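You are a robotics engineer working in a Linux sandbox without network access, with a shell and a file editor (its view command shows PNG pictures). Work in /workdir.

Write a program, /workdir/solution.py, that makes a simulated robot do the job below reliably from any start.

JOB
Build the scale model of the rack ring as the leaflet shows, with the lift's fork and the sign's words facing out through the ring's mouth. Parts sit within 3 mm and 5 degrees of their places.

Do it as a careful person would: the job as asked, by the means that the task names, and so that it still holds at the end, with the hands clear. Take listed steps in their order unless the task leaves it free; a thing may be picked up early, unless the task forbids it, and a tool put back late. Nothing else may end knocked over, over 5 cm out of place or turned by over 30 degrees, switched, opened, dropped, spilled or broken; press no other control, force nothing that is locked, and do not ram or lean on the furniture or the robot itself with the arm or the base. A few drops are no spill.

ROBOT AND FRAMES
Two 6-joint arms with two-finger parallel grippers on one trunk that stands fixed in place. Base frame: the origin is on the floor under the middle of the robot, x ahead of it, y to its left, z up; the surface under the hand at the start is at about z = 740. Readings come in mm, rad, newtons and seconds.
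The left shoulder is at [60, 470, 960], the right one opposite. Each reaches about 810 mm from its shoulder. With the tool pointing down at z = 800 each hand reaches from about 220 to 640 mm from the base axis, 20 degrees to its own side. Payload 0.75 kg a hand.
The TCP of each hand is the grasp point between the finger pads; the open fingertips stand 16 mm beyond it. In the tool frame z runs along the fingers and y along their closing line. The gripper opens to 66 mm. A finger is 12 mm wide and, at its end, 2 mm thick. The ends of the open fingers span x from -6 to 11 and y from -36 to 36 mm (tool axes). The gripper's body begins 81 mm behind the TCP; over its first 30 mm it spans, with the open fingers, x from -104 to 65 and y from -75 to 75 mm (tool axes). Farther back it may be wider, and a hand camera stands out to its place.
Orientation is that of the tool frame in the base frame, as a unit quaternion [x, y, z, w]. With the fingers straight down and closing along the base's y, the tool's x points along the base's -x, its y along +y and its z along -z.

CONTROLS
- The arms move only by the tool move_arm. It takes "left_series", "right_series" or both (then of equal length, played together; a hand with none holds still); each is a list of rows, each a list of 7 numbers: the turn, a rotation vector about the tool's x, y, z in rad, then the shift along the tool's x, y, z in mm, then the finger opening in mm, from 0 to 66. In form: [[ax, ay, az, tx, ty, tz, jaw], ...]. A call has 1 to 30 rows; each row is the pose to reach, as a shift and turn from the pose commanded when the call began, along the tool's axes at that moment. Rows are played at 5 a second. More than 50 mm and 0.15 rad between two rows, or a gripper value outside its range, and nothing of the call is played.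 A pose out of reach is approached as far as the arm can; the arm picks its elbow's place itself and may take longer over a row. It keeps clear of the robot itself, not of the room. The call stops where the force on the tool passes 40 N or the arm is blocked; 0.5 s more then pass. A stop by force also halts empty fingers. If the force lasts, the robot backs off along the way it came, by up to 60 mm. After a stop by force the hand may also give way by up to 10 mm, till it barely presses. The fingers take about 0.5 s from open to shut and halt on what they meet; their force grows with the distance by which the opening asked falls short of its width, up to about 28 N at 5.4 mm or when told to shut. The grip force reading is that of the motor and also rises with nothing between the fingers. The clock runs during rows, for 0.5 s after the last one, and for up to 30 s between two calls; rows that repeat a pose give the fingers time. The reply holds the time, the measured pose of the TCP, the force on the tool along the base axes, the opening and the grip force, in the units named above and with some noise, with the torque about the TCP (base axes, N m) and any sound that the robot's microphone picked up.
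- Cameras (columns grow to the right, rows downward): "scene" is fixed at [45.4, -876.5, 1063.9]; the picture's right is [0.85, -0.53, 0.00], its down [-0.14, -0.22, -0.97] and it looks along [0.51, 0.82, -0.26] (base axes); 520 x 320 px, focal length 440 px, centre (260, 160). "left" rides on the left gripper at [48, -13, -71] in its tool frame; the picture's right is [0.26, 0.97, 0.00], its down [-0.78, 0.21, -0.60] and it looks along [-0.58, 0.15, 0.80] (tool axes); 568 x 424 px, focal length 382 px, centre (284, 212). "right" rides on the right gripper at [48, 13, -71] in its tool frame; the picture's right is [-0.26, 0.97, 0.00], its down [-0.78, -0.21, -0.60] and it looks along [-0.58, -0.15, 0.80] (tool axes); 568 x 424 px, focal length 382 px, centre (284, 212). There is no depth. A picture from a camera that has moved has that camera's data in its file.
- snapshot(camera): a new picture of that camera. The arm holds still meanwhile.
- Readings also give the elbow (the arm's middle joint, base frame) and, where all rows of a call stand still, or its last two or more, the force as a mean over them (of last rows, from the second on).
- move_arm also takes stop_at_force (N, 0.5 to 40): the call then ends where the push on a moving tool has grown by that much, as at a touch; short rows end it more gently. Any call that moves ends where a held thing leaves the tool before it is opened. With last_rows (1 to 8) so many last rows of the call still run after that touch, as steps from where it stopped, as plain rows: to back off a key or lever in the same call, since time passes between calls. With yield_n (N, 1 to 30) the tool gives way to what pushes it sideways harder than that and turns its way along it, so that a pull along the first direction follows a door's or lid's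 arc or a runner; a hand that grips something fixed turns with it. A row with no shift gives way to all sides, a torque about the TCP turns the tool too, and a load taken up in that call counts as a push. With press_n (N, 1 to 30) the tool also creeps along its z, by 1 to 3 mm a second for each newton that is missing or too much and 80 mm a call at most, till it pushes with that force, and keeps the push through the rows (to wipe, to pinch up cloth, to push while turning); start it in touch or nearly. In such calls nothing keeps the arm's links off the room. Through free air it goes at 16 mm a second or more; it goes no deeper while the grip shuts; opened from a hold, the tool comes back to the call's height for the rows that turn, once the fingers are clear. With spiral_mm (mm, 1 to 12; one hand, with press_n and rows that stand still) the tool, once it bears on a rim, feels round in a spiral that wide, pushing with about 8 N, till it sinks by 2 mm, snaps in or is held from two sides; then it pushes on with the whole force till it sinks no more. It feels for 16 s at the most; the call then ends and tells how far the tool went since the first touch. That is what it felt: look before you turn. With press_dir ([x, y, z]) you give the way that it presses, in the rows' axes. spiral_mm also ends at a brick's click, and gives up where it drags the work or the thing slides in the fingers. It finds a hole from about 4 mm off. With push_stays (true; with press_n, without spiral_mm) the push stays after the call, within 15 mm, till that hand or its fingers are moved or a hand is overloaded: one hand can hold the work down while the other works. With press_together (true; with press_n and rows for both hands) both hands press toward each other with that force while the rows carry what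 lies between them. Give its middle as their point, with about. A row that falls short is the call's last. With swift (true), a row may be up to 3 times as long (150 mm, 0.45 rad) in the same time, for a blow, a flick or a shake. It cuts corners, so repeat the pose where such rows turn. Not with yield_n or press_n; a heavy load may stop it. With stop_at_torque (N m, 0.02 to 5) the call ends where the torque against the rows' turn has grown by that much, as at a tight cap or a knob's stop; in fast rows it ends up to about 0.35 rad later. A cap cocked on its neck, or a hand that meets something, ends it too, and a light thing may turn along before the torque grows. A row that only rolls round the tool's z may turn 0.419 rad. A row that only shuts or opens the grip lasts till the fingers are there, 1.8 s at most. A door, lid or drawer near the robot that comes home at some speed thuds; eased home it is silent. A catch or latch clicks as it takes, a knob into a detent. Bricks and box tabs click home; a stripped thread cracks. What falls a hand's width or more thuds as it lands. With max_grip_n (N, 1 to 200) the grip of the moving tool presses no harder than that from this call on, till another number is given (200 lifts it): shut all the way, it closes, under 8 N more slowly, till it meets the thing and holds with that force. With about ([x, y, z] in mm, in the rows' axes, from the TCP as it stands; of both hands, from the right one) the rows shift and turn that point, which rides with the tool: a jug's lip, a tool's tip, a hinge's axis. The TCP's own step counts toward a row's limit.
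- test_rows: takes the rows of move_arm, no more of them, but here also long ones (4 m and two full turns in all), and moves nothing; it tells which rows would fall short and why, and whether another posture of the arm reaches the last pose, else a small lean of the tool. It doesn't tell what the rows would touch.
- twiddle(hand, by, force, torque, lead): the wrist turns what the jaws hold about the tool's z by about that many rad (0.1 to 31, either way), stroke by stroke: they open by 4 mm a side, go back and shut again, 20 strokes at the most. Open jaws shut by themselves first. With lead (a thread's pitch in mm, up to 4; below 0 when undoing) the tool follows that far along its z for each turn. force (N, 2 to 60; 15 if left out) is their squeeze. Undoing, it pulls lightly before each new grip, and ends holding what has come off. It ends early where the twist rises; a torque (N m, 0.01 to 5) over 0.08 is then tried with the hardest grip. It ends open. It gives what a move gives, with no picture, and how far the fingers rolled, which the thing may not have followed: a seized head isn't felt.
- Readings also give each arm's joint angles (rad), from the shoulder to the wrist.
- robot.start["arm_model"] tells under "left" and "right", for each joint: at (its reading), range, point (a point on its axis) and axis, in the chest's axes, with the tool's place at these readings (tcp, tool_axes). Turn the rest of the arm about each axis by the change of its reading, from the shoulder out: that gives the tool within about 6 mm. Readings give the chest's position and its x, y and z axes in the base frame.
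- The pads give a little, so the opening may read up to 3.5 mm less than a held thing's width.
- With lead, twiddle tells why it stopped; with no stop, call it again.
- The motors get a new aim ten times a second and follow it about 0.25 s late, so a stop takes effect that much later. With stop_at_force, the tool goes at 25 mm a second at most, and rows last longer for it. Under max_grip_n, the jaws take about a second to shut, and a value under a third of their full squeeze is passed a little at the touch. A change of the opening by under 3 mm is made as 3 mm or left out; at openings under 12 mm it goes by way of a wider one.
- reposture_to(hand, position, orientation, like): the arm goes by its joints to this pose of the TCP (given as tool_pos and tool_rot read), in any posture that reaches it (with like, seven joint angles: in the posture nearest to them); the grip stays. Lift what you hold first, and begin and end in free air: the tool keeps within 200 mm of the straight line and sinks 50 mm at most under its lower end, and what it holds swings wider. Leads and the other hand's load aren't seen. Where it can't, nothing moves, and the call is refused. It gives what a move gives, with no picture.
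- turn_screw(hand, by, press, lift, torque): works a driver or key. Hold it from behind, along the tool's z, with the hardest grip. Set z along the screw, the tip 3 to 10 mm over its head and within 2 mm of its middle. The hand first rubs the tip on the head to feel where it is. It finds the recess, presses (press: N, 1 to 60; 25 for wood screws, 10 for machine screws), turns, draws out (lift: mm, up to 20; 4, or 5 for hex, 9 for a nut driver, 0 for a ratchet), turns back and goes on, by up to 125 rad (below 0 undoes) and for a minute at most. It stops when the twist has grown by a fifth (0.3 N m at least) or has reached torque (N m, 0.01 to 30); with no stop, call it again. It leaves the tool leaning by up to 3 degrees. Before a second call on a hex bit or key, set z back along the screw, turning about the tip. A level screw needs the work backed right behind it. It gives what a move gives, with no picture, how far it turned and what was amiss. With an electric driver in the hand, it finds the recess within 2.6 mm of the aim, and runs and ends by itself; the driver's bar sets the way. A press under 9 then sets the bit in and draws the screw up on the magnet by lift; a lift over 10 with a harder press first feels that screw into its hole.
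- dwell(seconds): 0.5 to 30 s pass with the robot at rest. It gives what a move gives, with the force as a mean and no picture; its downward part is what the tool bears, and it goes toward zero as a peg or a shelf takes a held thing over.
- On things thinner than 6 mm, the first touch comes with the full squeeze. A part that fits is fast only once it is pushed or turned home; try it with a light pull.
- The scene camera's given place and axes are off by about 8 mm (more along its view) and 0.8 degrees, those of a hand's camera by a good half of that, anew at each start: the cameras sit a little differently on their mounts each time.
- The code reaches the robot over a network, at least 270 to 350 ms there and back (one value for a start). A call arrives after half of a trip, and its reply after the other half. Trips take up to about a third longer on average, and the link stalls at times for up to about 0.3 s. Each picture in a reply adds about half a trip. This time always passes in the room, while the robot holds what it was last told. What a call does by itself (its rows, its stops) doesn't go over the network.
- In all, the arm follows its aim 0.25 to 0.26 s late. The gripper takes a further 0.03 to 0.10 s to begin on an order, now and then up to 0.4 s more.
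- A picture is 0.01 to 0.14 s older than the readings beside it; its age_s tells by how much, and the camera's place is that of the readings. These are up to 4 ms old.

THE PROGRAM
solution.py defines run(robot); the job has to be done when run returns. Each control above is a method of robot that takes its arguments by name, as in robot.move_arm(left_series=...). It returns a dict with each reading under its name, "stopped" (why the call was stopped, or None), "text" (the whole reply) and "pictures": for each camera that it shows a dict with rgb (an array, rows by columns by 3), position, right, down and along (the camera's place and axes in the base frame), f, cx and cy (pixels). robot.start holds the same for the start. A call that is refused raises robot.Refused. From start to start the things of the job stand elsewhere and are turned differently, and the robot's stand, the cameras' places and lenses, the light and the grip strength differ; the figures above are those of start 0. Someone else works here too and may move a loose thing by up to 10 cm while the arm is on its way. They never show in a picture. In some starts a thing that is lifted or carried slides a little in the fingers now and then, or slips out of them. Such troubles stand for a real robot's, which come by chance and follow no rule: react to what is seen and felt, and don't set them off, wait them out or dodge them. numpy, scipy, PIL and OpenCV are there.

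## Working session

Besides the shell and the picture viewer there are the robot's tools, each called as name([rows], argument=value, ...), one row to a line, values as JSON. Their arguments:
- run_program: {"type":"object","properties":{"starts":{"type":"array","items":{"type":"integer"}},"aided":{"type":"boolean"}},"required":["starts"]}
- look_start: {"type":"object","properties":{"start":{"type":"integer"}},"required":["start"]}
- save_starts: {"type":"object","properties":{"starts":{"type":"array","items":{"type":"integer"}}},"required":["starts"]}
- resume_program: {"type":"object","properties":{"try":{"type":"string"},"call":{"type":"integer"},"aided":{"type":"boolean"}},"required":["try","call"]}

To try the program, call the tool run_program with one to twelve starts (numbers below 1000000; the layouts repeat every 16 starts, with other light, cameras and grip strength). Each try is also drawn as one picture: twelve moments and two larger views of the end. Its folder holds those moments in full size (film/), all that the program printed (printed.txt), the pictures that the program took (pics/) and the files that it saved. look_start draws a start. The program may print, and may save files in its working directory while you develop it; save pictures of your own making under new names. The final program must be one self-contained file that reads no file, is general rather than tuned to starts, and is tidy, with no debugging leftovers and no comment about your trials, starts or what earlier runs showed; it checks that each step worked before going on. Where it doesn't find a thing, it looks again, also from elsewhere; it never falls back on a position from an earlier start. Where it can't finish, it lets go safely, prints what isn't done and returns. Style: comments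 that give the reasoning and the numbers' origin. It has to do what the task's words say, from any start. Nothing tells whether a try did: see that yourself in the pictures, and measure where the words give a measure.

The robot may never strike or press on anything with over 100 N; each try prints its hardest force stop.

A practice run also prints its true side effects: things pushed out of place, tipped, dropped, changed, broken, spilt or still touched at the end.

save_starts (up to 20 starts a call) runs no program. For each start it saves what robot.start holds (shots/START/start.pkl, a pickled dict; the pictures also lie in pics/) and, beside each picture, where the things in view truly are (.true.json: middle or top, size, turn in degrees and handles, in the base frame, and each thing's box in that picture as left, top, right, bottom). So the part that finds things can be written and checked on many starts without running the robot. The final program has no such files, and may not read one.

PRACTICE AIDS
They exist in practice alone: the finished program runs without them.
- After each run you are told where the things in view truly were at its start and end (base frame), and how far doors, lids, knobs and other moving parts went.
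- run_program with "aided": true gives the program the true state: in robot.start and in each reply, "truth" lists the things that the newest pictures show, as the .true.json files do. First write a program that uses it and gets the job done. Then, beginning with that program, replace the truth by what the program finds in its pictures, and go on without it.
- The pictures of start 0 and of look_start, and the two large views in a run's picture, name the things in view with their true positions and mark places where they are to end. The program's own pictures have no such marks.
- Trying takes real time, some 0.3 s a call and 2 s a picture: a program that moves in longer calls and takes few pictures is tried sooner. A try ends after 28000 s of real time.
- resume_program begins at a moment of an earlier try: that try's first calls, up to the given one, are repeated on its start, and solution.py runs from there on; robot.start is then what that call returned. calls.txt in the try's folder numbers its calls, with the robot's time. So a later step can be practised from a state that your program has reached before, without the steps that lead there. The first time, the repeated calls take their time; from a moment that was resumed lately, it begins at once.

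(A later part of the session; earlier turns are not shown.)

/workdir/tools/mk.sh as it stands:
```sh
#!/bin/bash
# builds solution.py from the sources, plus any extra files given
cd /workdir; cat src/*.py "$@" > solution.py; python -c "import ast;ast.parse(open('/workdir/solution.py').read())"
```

```bash
cd /workdir; grep -v "creep \|slide\|glide" runs/041_start24/log.txt | cut -c1-150 | head -60;  grep -v "creep \|slide\|glide" runs/041_start24/log.txt | grep -A22 "ADVANCE tie" | cut -c1-150 | head -26; tail -1 runs/041_start24/log.txt
```

```text
[0 0s] ======== ADVANCE left
[0 0s] PICK plain rack section 3 left cost 50.4 lean 47 at [732.5  232.12 740.51] spot [420. 260. 740.]
[1 853s]   travel left to [701.02 308.36 886.15] miss [-0.26 -0.09 -0.13  0.28  0.38  1.54] width 43.7
[3 855s] m1  plain ra 141/0.83 [-0.06 -0.09 -0.21  0.68  0.91 -1.03]
[6 858s] m2  plain ra 141/0.84 158/0.80 [-0.12 -0.13 -0.04  0.27 -0.37 -0.26]
[9 864s]   poised [-0.38  0.08 -0.08  0.18 -1.17  6.06]
[16 871s]   home_in depth 0 True creeps 7 off [-0.57  0.16 -0.58 -0.4   0.57  0.15]
[17 874s]   grip [37.4 31.4 25.4  0.   0. ] width 23.3 force 27.8 moved [-0.11 -0.05 -0.03  0.52 -0.27  2.78]
[18 875s]   grip [28.3 28.3 28.3] width 28.3 force 0.1 moved [-0.12 -0.42 -0.    1.53 -0.5   3.82]
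[21 878s] m3  plain ra 124/0.83 [-0.05 -0.09  6.17  3.53 -3.3   0.43]
[22 880s]   grip [43.4 43.4] width 43.3 force 0.1 moved [-0.05 -0.03 -0.17  0.48 -0.38  2.33]
[24 882s] m4  plain ra 125/0.84 [ 0.   -0.01  0.08 -0.01 -0.01 -0.07]
[26 884s] m5  plain ra 125/0.84 [-0.02  0.01 -0.02 -0.02 -0.02 -0.15]
[27 887s] PRINT Trouble: the plain rack section 3 isn't where it was.
[27 887s] ======== ADVANCE left
[27 887s] PICK plain rack section 3 left cost 31.0 lean 53 at [736.95 229.33 739.43] spot [480. 220. 740.]
[28 892s]   travel left to [702.91 311.62 878.34] miss [ 0.18 -0.28  0.31  1.43  0.73  3.01] width 43.3
[30 893s] m6  plain ra 138/0.83 [ 0.01  0.02 -0.3  -0.19 -0.14  0.1 ]
[33 897s] m7  plain ra 138/0.80 150/0.85 [ 0.01  0.01  0.18  0.18  0.32 -0.03]
[36 902s]   poised [ 0.24 -0.14  0.    0.65  0.33  9.91]
[42 908s]   home_in depth 0 True creeps 6 off [-0.77  0.63  0.71 -1.4   0.2  -4.22]
[43 911s]   grip [37.4 31.4 25.4  0.   0. ] width 22.5 force 28.2 moved [-0.13 -0.27 -0.14  0.65 -0.51  2.27]
[44 913s]   grip [27.5 27.5 27.5] width 27.3 force 0.0 moved [-0.16 -0.09 -0.31  0.13 -0.83  3.13]
[47 915s] m8  plain ra 129/0.84 [-0.04 -0.04  1.21 -2.65 -1.63 -0.15]
[48 918s]   grip [43.4 43.4] width 43.5 force 0.0 moved [-0.07  0.13 -0.26 -0.77 -0.53  0.49]
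[50 919s] m9  plain ra 135/0.84 [-0.02  0.01 -0.12 -0.39 -0.32  0.13]
[52 921s] m10  plain ra 136/0.84 [ 0.01  0.02  0.   -0.05  0.03 -0.1 ]
[55 926s]   poised [ 0.21 -0.01  0.2  -0.06  1.49  8.82]
[62 933s]   home_in depth 0 True creeps 7 off [ 0.63 -0.16  0.13  0.79 -0.86 -1.33]
[63 935s]   grip [30.4 24.4 18.4  0.   0. ] width 23.1 force 27.4 moved [ 0.03 -0.18  0.01  0.61 -0.35  1.69]
[66 939s] m11  plain ra 132/0.83 [0.79 0.67 4.64 1.55 1.58 1.21]
[66 939s] SET DOWN plain rack section 3 [500. 260. 740.]
[67 945s]   travel left to [494.62 305.5  892.3 ] miss [ 0.05  0.05  0.35  0.11  0.43 -0.81] width 23.1
[69 946s] m12  board 99/0.86 [-0.4  -0.09  0.07 -2.03 -2.71  1.98] | plain ra 131/0.83 [-0.03  0.04  0.05 -0.05 -0.1  -0.11]
[74 953s]   lowered to -0.11183831456366988
[75 955s]   grip [28.1 28.1 28.1] width 28.1 force 0.0 moved [-0.06 -0.23 -0.16  0.14 -0.64  0.49]
[78 957s] m13  plain ra 142/0.84 [-0.14  0.04  0.15  0.87  0.11  0.1 ]
[79 959s]   grip [36.4 36.4] width 36.1 force 0.1 moved [-0.   -0.01 -0.02 -0.06  0.08  0.  ]
[81 961s] m14  plain ra 142/0.83 [ 0.03  0.    0.06  0.1   0.24 -0.06]
[82 963s] ======== ADVANCE left
[82 963s] PICK plain rack section 3 left cost 1.2 lean 30 at [505.3  260.63 740.04] spot None
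[84 972s]   travel left to [505.86 291.79 896.34] miss [0.2  0.03 0.04 0.02 0.88 0.47] width 43.0
[86 973s] m15  plain ra 129/0.83 [-0.05 -0.21  0.04  0.96  0.4  -0.48]
[89 977s] m16  plain ra 129/0.82 135/0.83 [-0.01  0.09 -0.1  -0.15  0.13  0.25]
[92 982s]   poised [-0.36 -0.16  0.06  0.55 -1.18  8.89]
[96 986s]   home_in depth 0 True creeps 4 off [-0.09 -0.2  -0.59  0.13  0.5  -0.23]
[97 989s]   grip [37.4 31.4 25.4  0.   0. ] width 29.8 force 27.9 moved [ 0.12  0.03 -0.14 -0.28  0.46 -0.1 ]
[100 992s] m17  plain ra 135/0.84 [-0.14 -0.05 -0.51  0.62 -0.73  0.21]
[100 992s] INSERT plain rack section 3 left
[101 998s]   travel right to [ 331.56 -399.53 1011.83] miss [-0.3  -0.28 -0.02  1.56 -0.03  1.83] width 65.5
[102 1002s]   travel left to [548.12  89.17 901.44] miss [ 0.11 -0.1  -0.16 -0.44  0.26  1.57] width 29.8
[104 1003s] m18  board 0/0.00 [0. 0. 0. 0. 0. 0.] | plain ra 133/0.77 [ 0.28  0.01 -0.16 -0.18  0.55 -0.03]
[105 1008s]   travel right to [547.63 -44.77 932.17] miss [-0.28  0.02 -0.13  0.67 -0.93 -0.1 ] width 65.5
[111 1013s] m19  board 178/0.70 0/0.00 [ 0.47 -0.15  0.19  1.11  2.32 -1.47] | plain ra 139/0.61 129/0.79 [ 0.04 -0.08 -0.12  0.18  0.05  0.04]
[117 1021s] m20  board 133/0.68 32/0.85 [-0.03  0.12  0.   -0.17 -0.02  0.01] | plain ra 135/0.64 124/0.80 [ 0.04  0.04 -0.06 -0.02  0.05 -0.01]
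[120 1026s]   poised [-0.37 -0.36 -0.05  1.67 -1.99  9.93]
[124 1029s] m21  board 132/0.65 30/0.88 [ 0.01  0.08  0.11  0.11 -0.02  0.23] | plain ra 137/0.63 133/0.74 [ 0.19 -0.03  0.01 -0.06  0.41  0.1 ]
[132 1039s]   home_in depth 2.5 True creeps 8 off [ 0.21  0.52 -0.07  0.4  -0.56 -3.9 ]
[136 1043s]   lowered to 1.3723492284017311
[137 1045s]   grip [34.6 34.6 34.6] width 34.6 force 0.0 moved [-0.07  0.33  0.15 -0.89  0.19 -0.07]
[302 1278s] ======== ADVANCE tie beam
[302 1278s] PICK tie beam right cost 29.1 lean 7 at [ 674.11 -446.55  739.82] spot [ 420. -260.  740.]
[303 1288s]   travel right to [ 666.28 -443.84  815.67] miss [-0.14 -0.16 -0.31  0.5  -0.27  2.31] width 33.6
[305 1289s] m48  tie beam 180/0.80 [ 0.11  0.13  0.01 -0.57 -0.28 -0.98]
[308 1293s] m49  tie beam 179/0.79 197/0.80 [ 0.17 -0.01 -0.02  0.03  0.61 -0.25]
[311 1298s]   poised [ 0.22 -0.18 -0.21  0.61  0.61  8.93]
[315 1302s]   home_in depth 0 True creeps 4 off [-0.31 -0.14 -0.39 -0.46  1.31 -0.1 ]
[316 1305s]   grip [28 22 16  0  0] width 21.2 force 27.9 moved [-0.13 -0.15  0.    1.14 -0.72  1.72]
[319 1308s] m50  tie beam 203/0.85 [ 0.2   0.29 -0.29  0.28 -0.15  0.7 ]
[319 1308s] SET DOWN tie beam [ 580. -460.  740.]
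[320 1312s]   travel right to [ 575.99 -459.17  803.  ] miss [-0.12  0.04 -0.09 -0.24 -0.29 -1.54] width 21.2
[322 1314s] m51  board 0/0.00 [0. 0. 0. 0. 0. 0.] | tie beam 202/0.85 [-0.01 -0.1  -0.03  0.1  -0.16  0.12]
[328 1322s]   lowered to -1.1055426256948522
[329 1324s]   grip [19. 25. 34. 34.] width 33.6 force 0.0 moved [-0.17  0.02  0.12 -0.14 -0.51  0.01]
[330 1326s] ======== ADVANCE tie beam
[330 1326s] PICK tie beam right cost 1.0 lean 15 at [ 581.15 -460.42  740.  ] spot None
[331 1332s]   travel right to [ 571.79 -451.43  811.21] miss [ 0.01 -0.13 -0.08  0.28 -0.74 -0.61] width 33.6
[333 1334s] m52  tie beam 202/0.88 [-0.1   0.02  0.2   0.26 -0.7  -1.33]
[336 1338s] m53  tie beam 202/0.88 208/0.88 [-0.11 -0.02  0.    0.22 -0.14 -0.08]
[339 1342s]   poised [ 0.08 -0.01  0.23 -0.65 -0.59  8.89]
[345 1349s]   home_in depth 0 True creeps 6 off [-0.34  0.19 -0.62  0.29  0.06 -0.28]
[346 1351s]   grip [28 22 16  0  0] width 21.0 force 27.2 moved [-0.18  0.04 -0.09 -0.05 -0.8   0.32]
[349 1354s] m54  tie beam 193/0.86 [ 0.12  0.12 -0.64 -0.07  0.01  0.41]
[349 1354s] INSERT tie beam tie beam
[350 1359s]   travel left to [ 330.47  399.49 1010.8 ] miss [-0.09 -0.4  -0.29  0.47 -0.01  0.8 ] width 65.9
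[351 1365s]   travel right to [406.72 -15.7  918.47] miss [-0.04  0.06 -0.04 -1.13 -0.9  -0.24] width 21.0
[504 1609s] END real 1592 s 102 pictures
```

```bash
cd /workdir; tools/mk.sh tools/x_log.py; rm -rf keep/src_042; cp -r src keep/src_042; df -h /workdir | tail -1; du -sh runs
```

```text
/dev/vda        252G  4.0G   78G   5% /
2.5G	runs
```

run_program(starts=[32,33,34,35,36,37,38,39,40,44,45,46], aided=true)

```text
start 32: the simulator could not run this start; take another

start 33: the simulator could not run this start; take another

start 34: the program ran to its end; ended at 2683 s after 1447 calls; force stops 0; side effects: none; picture: runs/042_start34/film.png
truly, at the start (base frame, mm): model board middle [517.0, 50.0, 750.0], turned -96.0 degrees; red footed rack section middle [535.0, 527.0, 800.0], turned -122.0 degrees; rack section middle [371.0, 437.0, 794.0], turned 74.0 degrees; rack section middle [486.0, 306.0, 794.0], turned -61.0 degrees; rack section middle [664.0, 321.0, 794.0], turned -175.0 degrees; green footed rack section middle [646.0, -343.0, 800.0], turned 5.0 degrees; model pedestal middle [404.0, -461.0, 753.0], turned -64.0 degrees; model lift mast middle [557.0, -180.0, 788.0], turned -90.0 degrees; model lift fork middle [750.0, -246.0, 749.0], turned 121.0 degrees; model bin middle [500.0, -147.0, 748.0], turned 2.0 degrees; model tie beam middle [385.0, -315.0, 744.0], turned 89.0 degrees; model sign middle [619.0, -180.0, 760.0], turned -90.0 degrees
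truly, at the end (base frame, mm): model board middle [517.0, 51.0, 750.0], turned -96.0 degrees; red footed rack section middle [476.0, 142.0, 812.0], turned 23.0 degrees; rack section middle [617.0, 40.0, 806.0], turned -95.0 degrees; rack section middle [558.0, -40.0, 806.0], turned -156.0 degrees; rack section middle [576.0, 133.0, 806.0], turned -35.0 degrees; green footed rack section middle [458.0, -30.0, 812.0], turned 145.0 degrees; model pedestal middle [518.0, 51.0, 765.0], turned -96.0 degrees; model lift mast middle [516.0, 51.0, 807.0], turned -96.0 degrees; model lift fork middle [494.0, 52.0, 809.0], turned -96.0 degrees; model bin middle [479.0, 55.0, 809.0], turned 84.0 degrees; model tie beam middle [437.0, 59.0, 864.0], turned 85.0 degrees; model sign middle [437.0, 59.0, 878.0], turned -96.0 degrees
Trouble: the sign wouldn't go in.
Trouble: not as expected: sign.
Trouble: the pose is out of reach.
Trouble: the pose is out of reach.
The model is built.

start 35: the program ran to its end; ended at 1782 s after 910 calls; force stops 0; side effects: none; picture: runs/042_start35/film.png
truly, at the start (base frame, mm): model board middle [434.0, 97.0, 750.0], turned -92.0 degrees; red footed rack section middle [427.0, 435.0, 800.0], turned 72.0 degrees; rack section middle [289.0, 332.0, 794.0], turned -95.0 degrees; rack section middle [300.0, 523.0, 794.0], turned 90.0 degrees; rack section middle [565.0, 383.0, 794.0], turned -26.0 degrees; green footed rack section middle [572.0, -316.0, 800.0], turned -76.0 degrees; model pedestal middle [296.0, -383.0, 753.0], turned -138.0 degrees; model lift mast middle [457.0, -130.0, 788.0], turned -90.0 degrees; model lift fork middle [401.0, -241.0, 749.0], turned 30.0 degrees; model bin middle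 [584.0, -183.0, 748.0], turned -95.0 degrees; model tie beam middle [298.0, -249.0, 744.0], turned 67.0 degrees; model sign middle [519.0, -130.0, 760.0], turned -90.0 degrees
truly, at the end (base frame, mm): model board middle [434.0, 97.0, 750.0], turned -92.0 degrees; red footed rack section middle [387.0, 185.0, 812.0], turned 27.0 degrees; rack section middle [481.0, 9.0, 806.0], turned -152.0 degrees; rack section middle [487.0, 182.0, 806.0], turned -31.0 degrees; rack section middle [534.0, 94.0, 806.0], turned -92.0 degrees; green footed rack section middle [381.0, 12.0, 812.0], turned 148.0 degrees; model pedestal middle [434.0, 97.0, 765.0], turned -1.0 degrees; model lift mast middle [433.0, 97.0, 807.0], turned -91.0 degrees; model lift fork middle [411.0, 97.0, 809.0], turned -91.0 degrees; model bin middle [396.0, 98.0, 809.0], turned -91.0 degrees; model tie beam middle [353.0, 100.0, 864.0], turned -92.0 degrees; model sign middle [354.0, 101.0, 878.0], turned -92.0 degrees
The model is built.

start 36: the program ran to its end; ended at 1543 s after 826 calls; force stops 0; side effects: none; picture: runs/042_start36/film.png
truly, at the start (base frame, mm): model board middle [432.0, -91.0, 750.0], turned -84.0 degrees; red footed rack section middle [574.0, 293.0, 800.0], turned -20.0 degrees; rack section middle [291.0, 316.0, 794.0], turned 28.0 degrees; rack section middle [408.0, 160.0, 794.0], turned -95.0 degrees; rack section middle [561.0, 129.0, 794.0], turned -20.0 degrees; green footed rack section middle [574.0, -486.0, 800.0], turned -31.0 degrees; model pedestal middle [272.0, -334.0, 753.0], turned 11.0 degrees; model lift mast middle [457.0, -330.0, 788.0], turned -90.0 degrees; model lift fork middle [580.0, -370.0, 749.0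], turned 43.0 degrees; model bin middle [302.0, -402.0, 748.0], turned -11.0 degrees; model tie beam middle [453.0, -522.0, 744.0], turned -70.0 degrees; model sign middle [519.0, -330.0, 760.0], turned -90.0 degrees
truly, at the end (base frame, mm): model board middle [433.0, -91.0, 750.0], turned -84.0 degrees; red footed rack section middle [374.0, -10.0, 812.0], turned 35.0 degrees; rack section middle [474.0, 0.0, 806.0], turned -24.0 degrees; rack section middle [492.0, -172.0, 806.0], turned -144.0 degrees; rack section middle [532.0, -80.0, 806.0], turned -84.0 degrees; green footed rack section middle [392.0, -182.0, 812.0], turned 156.0 degrees; model pedestal middle [433.0, -91.0, 765.0], turned 96.0 degrees; model lift mast middle [431.0, -90.0, 807.0], turned -84.0 degrees; model lift fork middle [409.0, -92.0, 809.0], turned -84.0 degrees; model bin middle [394.0, -94.0, 809.0], turned 95.0 degrees; model tie beam middle [353.0, -99.0, 864.0], turned -84.0 degrees; model sign middle [354.0, -99.0, 878.0], turned -84.0 degrees
The model is built.

start 37: the program ran to its end; ended at 1903 s after 958 calls; force stops 0; side effects: none; picture: runs/042_start37/film.png
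truly, at the start (base frame, mm): model board middle [380.0, -64.0, 750.0], turned -9.0 degrees; red footed rack section middle [434.0, 270.0, 800.0], turned 145.0 degrees; rack section middle [279.0, 293.0, 794.0], turned 147.0 degrees; rack section middle [392.0, 161.0, 794.0], turned -174.0 degrees; rack section middle [642.0, 150.0, 794.0], turned 94.0 degrees; green footed rack section middle [541.0, -521.0, 800.0], turned 126.0 degrees; model pedestal middle [327.0, -290.0, 753.0], turned -150.0 degrees; model lift mast middle [457.0, -280.0, 788.0], turned -90.0 degrees; model lift fork middle [284.0, -369.0, 749.0], turned -136.0 degrees; model tie beam middle [330.0, -567.0, 744.0], turned 11.0 degrees; model sign middle [519.0, -280.0, 760.0], turned -90.0 degrees
truly, at the end (base frame, mm): model board middle [380.0, -64.0, 750.0], turned -9.0 degrees; red footed rack section middle [287.0, -100.0, 812.0], turned 112.0 degrees; rack section middle [473.0, -27.0, 806.0], turned -70.0 degrees; rack section middle [395.0, 35.0, 806.0], turned -9.0 degrees; rack section middle [302.0, -1.0, 806.0], turned 51.0 degrees; green footed rack section middle [458.0, -127.0, 812.0], turned -127.0 degrees; model pedestal middle [380.0, -64.0, 765.0], turned -99.0 degrees; model lift mast middle [380.0, -65.0, 807.0], turned -99.0 degrees; model lift fork middle [377.0, -87.0, 809.0], turned -9.0 degrees; model bin middle [374.0, -102.0, 809.0], turned 171.0 degrees; model tie beam middle [369.0, -143.0, 864.0], turned -10.0 degrees; model sign middle [370.0, -143.0, 878.0], turned -10.0 degrees
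Trouble: the plain rack section 2 isn't where it was.
Trouble: no clear way for the left arm.
Trouble: no clear way for the left arm.
Trouble: no clear way for the left arm.
Trouble: no clear way for the left arm.
Trouble: no clear way for the left arm.
The model is built.

start 38: the program ran to its end; ended at 1731 s after 888 calls; force stops 0; side effects: none; picture: runs/042_start38/film.png
truly, at the start (base frame, mm): model board middle [416.0, 24.0, 750.0], turned -94.0 degrees; red footed rack section middle [365.0, 425.0, 800.0], turned -22.0 degrees; rack section middle [275.0, 298.0, 794.0], turned 146.0 degrees; rack section middle [412.0, 287.0, 794.0], turned 90.0 degrees; rack section middle [559.0, 307.0, 794.0], turned 8.0 degrees; green footed rack section middle [600.0, -355.0, 800.0], turned 149.0 degrees; model pedestal middle [354.0, -180.0, 753.0], turned -91.0 degrees; model lift fork middle [328.0, -447.0, 749.0], turned 146.0 degrees; model bin middle [580.0, -157.0, 748.0], turned 84.0 degrees; model tie beam middle [430.0, -383.0, 744.0], turned 116.0 degrees; model sign middle [519.0, -230.0, 760.0], turned -90.0 degrees
truly, at the end (base frame, mm): model board middle [416.0, 24.0, 750.0], turned -94.0 degrees; red footed rack section middle [371.0, 114.0, 812.0], turned 25.0 degrees; rack section middle [460.0, -66.0, 806.0], turned -154.0 degrees; rack section middle [472.0, 107.0, 806.0], turned -34.0 degrees; rack section middle [516.0, 17.0, 806.0], turned -93.0 degrees; green footed rack section middle [360.0, -59.0, 812.0], turned 146.0 degrees; model pedestal middle [416.0, 24.0, 765.0], turned -94.0 degrees; model lift mast middle [414.0, 24.0, 807.0], turned -94.0 degrees; model lift fork middle [392.0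, 26.0, 809.0], turned -94.0 degrees; model bin middle [377.0, 27.0, 809.0], turned 86.0 degrees; model tie beam middle [336.0, 30.0, 864.0], turned 87.0 degrees; model sign middle [336.0, 31.0, 878.0], turned -93.0 degrees
The model is built.

start 39: the program ran to its end; ended at 2113 s after 1059 calls; force stops 0; side effects: none; picture: runs/042_start39/film.png
truly, at the start (base frame, mm): model board middle [544.0, 36.0, 750.0], turned -91.0 degrees; red footed rack section middle [402.0, 559.0, 800.0], turned 94.0 degrees; rack section middle [419.0, 308.0, 794.0], turned 144.0 degrees; rack section middle [591.0, 279.0, 794.0], turned 160.0 degrees; rack section middle [590.0, 439.0, 794.0], turned -119.0 degrees; green footed rack section middle [680.0, -369.0, 800.0], turned 104.0 degrees; model pedestal middle [578.0, -309.0, 753.0], turned -11.0 degrees; model lift mast middle [557.0, -180.0, 788.0], turned -90.0 degrees; model lift fork middle [373.0, -236.0, 749.0], turned 162.0 degrees; model bin middle [391.0, -344.0, 748.0], turned -162.0 degrees; model tie beam middle [485.0, -415.0, 744.0], turned 121.0 degrees; model sign middle [619.0, -180.0, 760.0], turned -90.0 degrees
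truly, at the end (base frame, mm): model board middle [544.0, 37.0, 750.0], turned -91.0 degrees; red footed rack section middle [496.0, 125.0, 812.0], turned 29.0 degrees; rack section middle [644.0, 35.0, 806.0], turned -92.0 degrees; rack section middle [596.0, 123.0, 806.0], turned -31.0 degrees; rack section middle [593.0, -51.0, 806.0], turned -151.0 degrees; green footed rack section middle [493.0, -49.0, 812.0], turned 149.0 degrees; model pedestal middle [544.0, 37.0, 765.0], turned -1.0 degrees; model lift mast middle [543.0, 36.0, 807.0], turned -91.0 degrees; model lift fork middle [521.0, 37.0, 809.0], turned -91.0 degrees; model bin middle [506.0, 38.0, 809.0], turned -91.0 degrees; model tie beam middle [464.0, 39.0, 864.0], turned 89.0 degrees; model sign middle [465.0, 40.0, 878.0], turned -91.0 degrees
Trouble: the plain rack section 1 isn't where it was.
Trouble: the plain rack section 1 isn't where it was.
The model is built.

start 40: the simulator could not run this start; take another

start 44: the program ran to its end; ended at 425 s after 150 calls; force stops 0; side effects: none; picture: runs/042_start44/film.png
truly, at the start (base frame, mm): model board middle [481.0, -101.0, 750.0], turned -96.0 degrees; red footed rack section middle [482.0, 314.0, 800.0], turned 138.0 degrees; rack section middle [379.0, 168.0, 794.0], turned -67.0 degrees; rack section middle [496.0, 162.0, 794.0], turned -88.0 degrees; rack section middle [640.0, 168.0, 794.0], turned 93.0 degrees; green footed rack section middle [705.0, -437.0, 800.0], turned -106.0 degrees; model pedestal middle [352.0, -317.0, 753.0], turned 64.0 degrees; model lift mast middle [557.0, -330.0, 788.0], turned -90.0 degrees; model lift fork middle [565.0, -447.0, 749.0],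 turned -160.0 degrees; model bin middle [429.0, -346.0, 748.0], turned 125.0 degrees; model tie beam middle [558.0, -539.0, 744.0], turned -9.0 degrees; model sign middle [619.0, -330.0, 760.0], turned -90.0 degrees
truly, at the end (base frame, mm): model board middle [481.0, -101.0, 750.0], turned -96.0 degrees; red footed rack section middle [482.0, 314.0, 800.0], turned 138.0 degrees; rack section middle [379.0, 168.0, 794.0], turned -67.0 degrees; rack section middle [496.0, 162.0, 794.0], turned -88.0 degrees; rack section middle [640.0, 168.0, 794.0], turned 93.0 degrees; green footed rack section middle [705.0, -437.0, 800.0], turned -106.0 degrees; model pedestal middle [352.0, -317.0, 753.0], turned 64.0 degrees; model lift mast middle [557.0, -330.0, 788.0], turned -90.0 degrees; model lift fork middle [565.0, -447.0, 749.0], turned -160.0 degrees; model bin middle [429.0, -346.0, 748.0], turned 125.0 degrees; model tie beam middle [558.0, -539.0, 744.0], turned -9.0 degrees; model sign middle [619.0, -330.0, 760.0], turned -90.0 degrees
Gave up: not found: fork. Not done: pedestal, mast, fork, bin, right, back, left, red, green, tie beam, sign.

start 45: the program did not end by itself; ended at 209 s after 87 calls; force stops 0; side effects: none; picture: runs/042_start45/film.png
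truly, at the start (base frame, mm): model board middle [453.0, -14.0, 750.0], turned -95.0 degrees; red footed rack section middle [436.0, 440.0, 800.0], turned -163.0 degrees; rack section middle [302.0, 361.0, 794.0], turned 68.0 degrees; rack section middle [416.0, 271.0, 794.0], turned -97.0 degrees; rack section middle [557.0, 229.0, 794.0], turned 22.0 degrees; green footed rack section middle [640.0, -381.0, 800.0], turned -35.0 degrees; model pedestal middle [446.0, -289.0, 753.0], turned 169.0 degrees; model lift mast middle [507.0, -230.0, 788.0], turned -90.0 degrees; model lift fork middle [362.0, -205.0, 749.0], turned 111.0 degrees; model bin middle [264.0, -94.0, 748.0], turned 177.0 degrees; model tie beam middle [374.0, -419.0, 744.0], turned -88.0 degrees; model sign middle [569.0, -230.0, 760.0], turned -90.0 degrees
truly, at the end (base frame, mm): model board middle [453.0, -14.0, 750.0], turned -95.0 degrees; red footed rack section middle [436.0, 440.0, 800.0], turned -163.0 degrees; rack section middle [302.0, 361.0, 794.0], turned 68.0 degrees; rack section middle [416.0, 271.0, 794.0], turned -97.0 degrees; rack section middle [557.0, 229.0, 794.0], turned 22.0 degrees; green footed rack section middle [640.0, -381.0, 800.0], turned -35.0 degrees; model pedestal middle [446.0, -289.0, 753.0], turned 169.0 degrees; model lift mast middle [507.0, -230.0, 788.0], turned -90.0 degrees; model lift fork middle [362.0, -205.0, 749.0], turned 111.0 degrees; model bin middle [264.0, -94.0, 748.0], turned 177.0 degrees; model tie beam middle [374.0, -419.0, 744.0], turned -88.0 degrees; model sign middle [569.0, -230.0, 760.0], turned -90.0 degrees

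start 46: the program ran to its end; ended at 1929 s after 1079 calls; force stops 0; side effects: none; picture: runs/042_start46/film.png
truly, at the start (base frame, mm): model board middle [522.0, -103.0, 750.0], turned -93.0 degrees; red footed rack section middle [531.0, 318.0, 800.0], turned -155.0 degrees; rack section middle [399.0, 131.0, 794.0], turned 120.0 degrees; rack section middle [520.0, 159.0, 794.0], turned -107.0 degrees; rack section middle [652.0, 232.0, 794.0], turned -90.0 degrees; green footed rack section middle [663.0, -535.0, 800.0], turned -14.0 degrees; model pedestal middle [357.0, -353.0, 753.0], turned -57.0 degrees; model lift mast middle [557.0, -330.0, 788.0], turned -90.0 degrees; model lift fork middle [723.0, -445.0, 749.0], turned -2.0 degrees; model bin middle [493.0, -315.0, 748.0], turned 3.0 degrees; model tie beam middle [487.0, -552.0, 744.0], turned -89.0 degrees; model sign middle [619.0, -330.0, 760.0], turned -90.0 degrees
truly, at the end (base frame, mm): model board middle [522.0, -103.0, 750.0], turned -93.0 degrees; red footed rack section middle [478.0, -13.0, 812.0], turned 27.0 degrees; rack section middle [623.0, -109.0, 806.0], turned -93.0 degrees; rack section middle [567.0, -193.0, 806.0], turned -154.0 degrees; rack section middle [577.0, -20.0, 806.0], turned -33.0 degrees; green footed rack section middle [468.0, -186.0, 812.0], turned 147.0 degrees; model pedestal middle [522.0, -103.0, 765.0], turned -3.0 degrees; model lift fork middle [499.0, -102.0, 809.0], turned -93.0 degrees; model bin middle [485.0, -101.0, 809.0], turned 87.0 degrees; model tie beam middle [443.0, -97.0, 864.0], turned -93.0 degrees; model sign middle [443.0, -97.0, 878.0], turned -93.0 degrees
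The model is built.
```

```bash
cd /workdir; ls runs | grep 042; for s in 32 33 40 45; do echo == $s; ls runs/042_start$s 2>/dev/null | head -5; tail -2 runs/042_start$s/log.txt 2>/dev/null | cut -c1-150; tail -3 runs/042_start$s/printed.txt 2>/dev/null; done; dmesg 2>/dev/null | tail -5 | cut -c1-200; free -m; tail -qn1 runs/042_*/log.txt
```

```text
042_start32
042_start33
042_start34
042_start35
042_start36
042_start37
042_start38
042_start39
042_start40
042_start44
042_start45
042_start46
== 32
log.txt
pics
printed.txt
solution.py
start.pkl
[82 182s]   travel left to [ 529.39  469.86 1021.02] miss [ 0.05 -0.11  0.09 -1.39 -0.02 -0.64] width 65.9
[85 188s]   travel left to [ 316.33  475.34 1043.18] miss [ 0.22 -0.05 -0.31  0.32  0.04 -1.09] width 65.9
== 33
cp_88_pedestal.pkl
log.txt
pics
printed.txt
solution.py
[88 209s]   found sign [ 618.04 -290.55  743.71] -91
[88 209s] ======== ADVANCE pedestal
== 40
log.txt
pics
printed.txt
solution.py
start.pkl
[82 189s]   travel left to [ 582.95  457.96 1041.97] miss [-0.07 -0.09  0.25  1.91  0.48 -0.58] width 66.0
[85 196s]   travel left to [ 327.21  467.95 1061.42] miss [ 0.15 -0.13  0.06  0.8   0.65  1.66] width 66.0
== 45
calls.txt
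cp_86_pedestal.pkl
film
film.png
log.txt
[86 189s] ======== ADVANCE pedestal
[86 189s] PICK pedestal right cost 0.7 lean 23 at [ 442.94 -292.    739.11] spot None
               total        used        free      shared  buff/cache   available
Mem:            3984         396        3523          13         300        3588
Swap:              0           0           0
[85 188s]   travel left to [ 316.33  475.34 1043.18] miss [ 0.22 -0.05 -0.31  0.32  0.04 -1.09] width 65.9
[88 209s] ======== ADVANCE pedestal
[1447 2683s] END real 4778 s 306 pictures
[910 1782s] END real 3437 s 206 pictures
[826 1543s] END real 3061 s 195 pictures
[958 1903s] END real 3631 s 214 pictures
[888 1731s] END real 3203 s 201 pictures
[1059 2113s] END real 3666 s 237 pictures
[85 196s]   travel left to [ 327.21  467.95 1061.42] miss [ 0.15 -0.13  0.06  0.8   0.65  1.66] width 66.0
[150 425s] END real 1323 s 44 pictures
[86 189s] PICK pedestal right cost 0.7 lean 23 at [ 442.94 -292.    739.11] spot None
[1079 1929s] END real 3721 s 233 pictures
```

```bash
cd /workdir; for s in 34 37 39; do echo == $s; grep -B7 "PRINT Trouble" runs/042_start$s/log.txt | grep -v "creep \|slide\|glide" | cut -c1-190 | head -34; done; echo == 46; grep SITS runs/042_start46/log.txt | tail -10 | cut -c1-100
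```

```text
== 34
[1181 2247s]   home_in depth 2.5 False creeps 7 off [ 0.47 -0.43 -0.59 -1.21  0.31  2.86]
[1182 2249s] PRINT Trouble: the sign wouldn't go in.
--
[1317 2445s]   poised [ 0.15  0.21 -0.13 -9.1   3.97 17.32]
[1321 2449s] m165 AMISS ['sign'] board 128/0.81 119/0.83 [0. 0. 0. 0. 0. 0.] | tie beam 154/0.78 103/0.73 [0. 0. 0. 0. 0. 0.] | sign 79/0.28 63/0.32 [-0. -0. -0.  0.  0.  0.]
[1325 2457s] m166 AMISS ['sign'] board 128/0.81 118/0.82 [0. 0. 0. 0. 0. 0.] | tie beam 152/0.77 100/0.70 [0. 0. 0. 0. 0. 0.] | sign 79/0.28 67/0.29 [0. 0. 0. 0. 0. 0.]
[1329 2469s] m167 AMISS ['sign'] board 128/0.81 118/0.85 [0. 0. 0. 0. 0. 0.] | tie beam 146/0.77 100/0.71 [0. 0. 0. 0. 0. 0.] | sign 79/0.30 67/0.30 [-0. -0.  0.  0.  0.  0.]
[1330 2475s] PRINT Trouble: not as expected: sign.
[1330 2475s] ======== ADVANCE sign
[1330 2475s] INSERT sign sign
[1331 2479s]   travel right to [439.08  41.9  930.81] miss [ 0.33 -0.1   0.06  1.4   0.4   3.86] width 1.9
[1333 2481s] m168 AMISS ['sign'] board 129/0.80 [0. 0. 0. 0. 0. 0.] | sign 72/0.18 [-0.  0.  0.  0.  0.  0.]
[1335 2484s] m169 AMISS ['sign'] board 129/0.80 [0. 0. 0. 0. 0. 0.] | sign 72/0.18 [0. 0. 0. 0. 0. 0.]
[1337 2488s] m170  board 135/0.81 [ 0.09  0.17 -0.01 -0.36 -0.18  0.03] | sign 121/0.09 [ 10.76  -1.14  -8.26   1.69  -4.96 -10.85]
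[1337 2488s] PRINT Trouble: the pose is out of reach.
[1337 2488s] SET DOWN sign [ 440. -260.  740.]
[1338 2496s]   travel right to [ 485.78 -306.02  950.09] miss [-0.22  0.15 -0.29  1.93 -2.19 -0.52] width 1.9
[1340 2497s] m171 AMISS ['sign'] board 0/0.00 [0. 0. 0. 0. 0. 0.] | sign 130/0.03 [-0. -0. -0.  0.  0.  0.]
[1342 2500s] m172 AMISS ['sign'] board 0/0.00 [0. 0. 0. 0. 0. 0.] | sign 130/0.03 [0. 0. 0. 0. 0. 0.]
[1344 2504s] m173 AMISS ['sign'] board 0/0.00 [0. 0. 0. 0. 0. 0.] | sign 130/0.02 [-0.  0. -0.  0.  0.  0.]
[1344 2504s] PRINT Trouble: the pose is out of reach.
== 37
[500 1043s]   grip [31.2 31.2 31.2] width 31.4 force 0.0 moved [-0.01  0.16 -0.2  -0.74 -0.3   0.17]
[503 1046s] m60 AMISS ['plain rack section 2'] plain ra 129/0.14 [0. 0. 0. 0. 0. 0.]
[504 1049s]   grip [43.4 43.4] width 43.2 force 0.1 moved [-0.17  0.15  0.2  -0.83 -0.19 -1.32]
[506 1050s] m61 AMISS ['plain rack section 2'] plain ra 139/0.12 [0. 0. 0. 0. 0. 0.]
[508 1053s] m62  plain ra 143/0.83 [-0.01 -0.06 13.84 -7.16 -0.31  0.28]
[509 1056s] PRINT Trouble: the plain rack section 2 isn't where it was.
--
[600 1220s]   home_in depth 0 True creeps 3 off [ 0.06 -0.72 -0.29  0.08 -0.02 -0.34]
[601 1223s]   grip [30.4 24.4 18.4  0.   0. ] width 23.4 force 27.9 moved [-0.15  0.04 -0.08  0.21 -0.54  0.08]
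[604 1227s] m78  red-foot 166/0.82 [-0.09  0.03 -0.2   0.18 -0.21 -0.02]
[604 1227s] INSERT red-footed rack section red
[605 1234s]   travel right to [ 329.36 -398.91 1011.46] miss [ 0.02  0.02  0.1  -0.64  0.59  1.46] width 65.9
[605 1234s] PRINT Trouble: no clear way for the left arm.
[605 1234s] ======== ADVANCE red
[605 1234s] INSERT red-footed rack section red
[605 1234s] PRINT Trouble: no clear way for the left arm.
[605 1234s] ======== ADVANCE red
[605 1234s] INSERT red-footed rack section red
[605 1234s] PRINT Trouble: no clear way for the left arm.
--
[653 1338s]   home_in depth 0 True creeps 6 off [ 0.22  0.8   0.02 -0.18  0.27 -0.4 ]
[654 1340s]   grip [30.4 24.4 18.4  0.   0. ] width 23.4 force 28.2 moved [-0.01 -0.07  0.03  0.08  0.1  -0.49]
[657 1344s] m87  red-foot 166/0.80 [ 0.05 -0.05  0.08  0.08  0.22  0.03]
[657 1344s] INSERT red-footed rack section red
[657 1344s] PRINT Trouble: no clear way for the left arm.
[657 1344s] ======== ADVANCE red
[657 1344s] INSERT red-footed rack section red
[657 1344s] PRINT Trouble: no clear way for the left arm.
== 39
[551 1181s] m68  plain ra 29/0.84 [ 1.25  0.14  0.69 -0.63 -0.33 -0.54]
[552 1183s]   grip [43.4 43.4] width 43.7 force 0.0 moved [-0.01 -0.07  0.01  0.27 -0.02  0.27]
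[554 1185s] m69 AMISS ['plain rack section 1'] plain ra 33/0.22 [0. 0. 0. 0. 0. 0.]
[556 1188s] m70  plain ra 47/0.83 [-0.06 -0.09  6.76 -1.28  0.37  0.3 ]
[557 1191s] PRINT Trouble: the plain rack section 1 isn't where it was.
[557 1191s] ======== ADVANCE back
[557 1191s] PICK plain rack section 1 left cost 10.3 lean 0 at [458.37 422.83 739.52] spot [420. 300. 740.]
[558 1197s]   travel left to [458.31 420.01 901.09] miss [0.11 0.11 0.06 0.1  0.61 0.56] width 43.7
[560 1199s] m71 AMISS ['plain rack section 1'] plain ra 148/0.01 [0. 0. 0. 0. 0. 0.]
[561 1203s] PRINT Trouble: the plain rack section 1 isn't where it was.
== 46
[1062 1877s] SITS mast True [ 2.69 -0.12  0.11  0.19  0.54  0.74]
[1062 1877s] SITS fork True [ 4.76  0.15  0.19  0.27 -0.79 -0.91]
[1062 1877s] SITS bin True [ 5.04  1.55 -0.45 -0.21 -1.02 -3.14]
[1068 1897s] SITS plain rack section 1 True [-0.    0.32 -0.04  0.19 -0.2   0.24]
[1068 1897s] SITS plain rack section 3 True [ 0.13  0.28 -0.09  0.05  0.42  0.65]
[1068 1897s] SITS plain rack section 2 True [0.15 0.23 0.01 0.59 0.23 0.87]
[1074 1911s] SITS red-footed rack section True [ 0.17 -0.07  0.27 -0.27  0.06  0.29]
[1074 1911s] SITS green-footed rack section True [ 0.16  0.12 -0.02 -0.46  0.41  0.35]
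[1074 1911s] SITS tie beam True [ 0.32 -0.02  0.13 -1.    0.86  0.37]
[1074 1911s] SITS sign True [-0.21  0.12  0.2  -1.84  0.71  0.2 ]
```

```bash
cd /workdir; ls /tmp/t*.py | tr '\n' ' '; grep -l "survey\|search(" /tmp/t*.py tools/*.py; ls runs/042_start44 | head -20; ls runs/042_start44/pics | wc -l
```

```text
/tmp/t1.py /tmp/t10.py /tmp/t11.py /tmp/t12.py /tmp/t13.py /tmp/t14.py /tmp/t15.py /tmp/t16.py /tmp/t17.py /tmp/t18.py /tmp/t19.py /tmp/t2.py /tmp/t20.py /tmp/t21.py /tmp/t22.py /tmp/t23.py /tmp/t24.py /tmp/t25.py /tmp/t26.py /tmp/t27.py /tmp/t28.py /tmp/t29.py /tmp/t3.py /tmp/t30.py /tmp/t31.py /tmp/t32.py /tmp/t33.py /tmp/t34.py /tmp/t35.py /tmp/t36.py /tmp/t4.py /tmp/t40.py /tmp/t41.py /tmp/t42.py /tmp/t43.py /tmp/t44.py /tmp/t45.py /tmp/t46.py /tmp/t5.py /tmp/t50.py /tmp/t51.py /tmp/t52.py /tmp/t53.py /tmp/t54.py /tmp/t55.py /tmp/t6.py /tmp/t7.py /tmp/t8.py /tmp/t9.py /tmp/t10.py
/tmp/t11.py
/tmp/t26.py
/tmp/t3.py
/tmp/t4.py
/tmp/t43.py
/tmp/t6.py
/tmp/t9.py
tools/pfit.py
tools/x_log.py
tools/x_survey.py
calls.txt
film
film.png
log.txt
pics
printed.txt
sent.pkl
solution.py
start.pkl
94
```

```bash
cd /workdir; export OMP_NUM_THREADS=1 OPENBLAS_NUM_THREADS=1; cat /tmp/t21.py; python /tmp/t21.py 042_start35 042_start36 042_start38 | cut -c1-400 | head -30; python tools/rep.py 042_start34 140 150 160 165 >/dev/null; grep -n "ADVANCE sign" runs/042_start34/log.txt; sed -n '/ADVANCE sign/,$p' runs/042_start34/log.txt | grep -v "creep \|slide\|glide" | cut -c1-200 | head -40
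```

```text
import pickle,glob,sys
for r in sys.argv[1:]:
    fs=sorted(glob.glob(f'runs/{r}/m_*.pkl')); last=None; out=[]
    for f in fs:
        d=pickle.load(open(f,'rb')); tr={t['name']:t for t in d['truth']}
        fl=d['state']['filled']
        if 'mast' in fl and 'model lift mast' in tr:
            s=(min(len(fl),6),)+tuple(tr[k]['tilt'] if k in tr and p in fl else '-' for k,p in (('model pedestal','pedestal'),('model lift mast','mast'),('model lift fork','fork'),('model bin','bin')))
            if s!=last and s.count('-')<=5-min(len(fl),5): out.append(s); last=s
    print(r,out)
042_start35 [(3, 0, 0, '-', '-'), (4, 0, 3, 5, '-'), (5, 0, 3, 5, 5), (6, 0, 3, 5, 5)]
042_start36 [(3, 0, 0, '-', '-'), (4, 0, 3, 5, '-'), (5, 0, 3, 5, 5), (6, 0, 3, 5, 5)]
042_start38 [(3, 0, 0, '-', '-'), (4, 0, 3, 5, '-'), (5, 0, 3, 5, 5), (6, 0, 3, 5, 5)]
808:[961 1895s] ======== ADVANCE sign
1002:[1182 2249s] ======== ADVANCE sign
1126:[1330 2475s] ======== ADVANCE sign
1139:[1344 2504s] ======== ADVANCE sign
1161:[1366 2543s] ======== ADVANCE sign
[961 1895s] ======== ADVANCE sign
[962 1903s]   travel right to [ 466.53 -198.99  827.21] miss [ 0.25 -0.   -0.12  1.54 -0.75  1.62] width 66.0
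[964 1905s] m131  sign 35/0.80 [ 0.27  3.7  -0.22  0.71 -1.09 -1.41]
[964 1905s] READ SIGN True -90
[964 1905s] PICK sign right cost 42.9 lean 38 at [ 620.78 -181.2   742.49] spot None
[965 1932s]   travel right to [ 617.3  -224.62  816.7 ] miss [ 0.02  0.11  0.08 -0.33 -0.54  0.18] width 14.6
[967 1933s] m132  sign 109/0.87 [-0.04 -3.69 -0.52 -0.02 -0.4   1.66]
[970 1937s] m133  sign 108/0.87 111/0.86 [-0.01  0.08  0.05  0.05 -0.14  0.36]
[973 1943s]   poised [-0.18  0.1  -0.03 -0.21 -1.3   9.07]
[980 1952s]   home_in depth 0 True creeps 7 off [-0.36  0.15 -0.36 -0.14  0.34  0.24]
[981 1959s]   grip [ 9  3 -3  0  0] width 3.7 force 2.3 moved [ 0.   -0.01  0.07  0.22  0.44  0.71]
[984 1963s] m134  sign 88/0.88 [ 2.33  2.59 -3.53 -1.94  0.9   0.89]
[984 1963s] INSERT sign sign
[985 1969s]   travel right to [440.04  50.29 930.6 ] miss [ 0.12 -0.13  0.33  0.23  0.88  2.16] width 1.9
[987 1971s] m135  board 147/0.83 [-0.15  0.   -0.07 -0.29 -0.05 -0.09] | sign 58/0.85 [-2.9   0.61 -0.25 -0.17  0.06 -1.81]
[988 1976s]   travel left to [349.71 159.06 969.42] miss [-0.23 -0.05 -0.17  0.04 -0.68 -0.83] width 66.0
[994 1982s] m136  board 139/0.83 147/0.83 [-0.03 -0.11 -0.05 -0.06  0.23  0.29] | tie beam 209/0.79 93/0.81 [-0.24 -0.49 -0.19  0.02  0.28 -0.2 ] | sign 92/0.53 103/0.77 [-2.38  0.03  0.32  0.39  1.63
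[999 1993s] m137  board 138/0.82 135/0.86 [-0.01  0.01  0.01  0.17 -0.19 -0.27] | tie beam 181/0.75 90/0.84 [ 0.13  0.01  0.15  0.29 -0.17 -0.21] | sign 85/0.54 103/0.76 [ 1.18 -0.31  0.06  0.05  0.05
[1002 2005s]   poised [-0.04  0.07  0.05  0.01 -0.29  8.  ]
[1006 2009s] m138  board 141/0.81 137/0.85 [ 0.11 -0.11 -0.03 -0.06 -0.1   0.08] | tie beam 182/0.76 86/0.69 [ 0.13 -0.06 -0.06 -0.12 -0.27  0.01] | sign 84/0.55 99/0.80 [-0.8  -0.    0.12 -0.1  -1.73
[1012 2019s]   home_in depth 2.5 False creeps 6 off [-0.14 -1.06  0.39  0.1  -0.3   4.14]
[1015 2023s]   poised [ 0.06  0.11 -0.1  -0.55  0.51  9.56]
[1019 2027s] m139  board 138/0.80 135/0.86 [-0.12  0.07  0.09  0.06  0.11  0.13] | tie beam 181/0.77 107/0.82 [-0.15 -0.03  0.06 -0.56  0.07  0.21] | sign 85/0.57 92/0.81 [ 0.   -0.01  0.03  0.19  0.8
[1027 2038s]   home_in depth 2.5 False creeps 8 off [ 0.38  0.59 -0.26 -0.25  0.72  2.19]
[1030 2042s]   poised [-0.1   0.18 -0.02 -1.52 -0.23  9.18]
[1034 2046s] m140  board 139/0.80 136/0.85 [ 0.22 -0.1  -0.05 -0.28 -0.13 -0.19] | tie beam 181/0.78 103/0.83 [ 0.13 -0.05 -0.24 -0.95 -1.21 -0.19] | sign 80/0.60 99/0.81 [-1.95  0.3  -0.23 -0.27 -1.4
[1037 2052s]   poised [-0.09  0.21 -0.19 -0.52  0.22 10.94]
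[1041 2056s] m141  board 136/0.82 134/0.86 [ 0.07 -0.1   0.05 -0.04  0.16 -0.11] | tie beam 200/0.76 98/0.80 [ 0.09 -0.22 -0.05 -0.22  0.01 -0.17] | sign 84/0.61 95/0.81 [ 0.3  -0.01 -0.05 -0.11 -1.08
[1054 2075s]   home_in depth 2.5 False creeps 13 off [ 0.79  1.67 -0.14 -1.79 -2.33  4.34]
[1057 2079s]   poised [-0.1   0.27 -0.21  0.38  0.36  8.72]
[1061 2083s] m142  board 136/0.78 134/0.86 [-0.04  0.11  0.06  0.41 -0.38  0.31] | tie beam 181/0.78 99/0.83 [-0.01  0.17  0.08 -0.18 -0.32  0.29] | sign 82/0.58 93/0.78 [-1.08  0.19 -0.2   0.1   1.41
[1064 2089s]   poised [-0.16 -0.04 -0.08  0.67 -0.05  7.01]
[1068 2093s] m143  board 137/0.79 134/0.87 [ 0.02  0.05 -0.09 -0.03  0.21 -0.16] | tie beam 181/0.76 97/0.79 [ 0.02  0.1  -0.12  0.14  0.2  -0.11] | sign 85/0.61 102/0.77 [ 0.15 -0.03  0.04  0.04  0.5
[1074 2102s]   home_in depth 2.5 False creeps 6 off [-0.03 -0.21  0.25 -0.18  1.52  4.6 ]
[1077 2106s]   poised [-0.09 -0.08 -0.17  0.25  0.25  8.53]
[1081 2110s] m144  board 134/0.78 134/0.87 [ 0.11 -0.11  0.06 -0.01  0.22  0.25] | tie beam 188/0.76 95/0.70 [ 0.11  0.    0.19  0.67 -0.15  0.33] | sign 82/0.56 97/0.83 [-0.49  0.2  -0.19 -0.39 -2.47
[1087 2122s]   poised [-0.03  0.08  0.07 -0.03  0.71  7.45]
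[1091 2126s] m145  board 135/0.79 132/0.88 [-0.09  0.09  0.02 -0.04 -0.08 -0.07] | tie beam 182/0.76 116/0.82 [-0.09  0.01  0.2   0.15  0.05 -0.09] | sign 84/0.60 100/0.79 [ 0.48 -0.17  0.22  0.36  2.
[1095 2133s]   home_in depth 2.5 False creeps 4 off [-0.04  0.3  -0.24 -0.33  1.61  4.59]
[1098 2137s]   poised [-0.1   0.24 -0.02 -0.48 -0.2   9.96]
```

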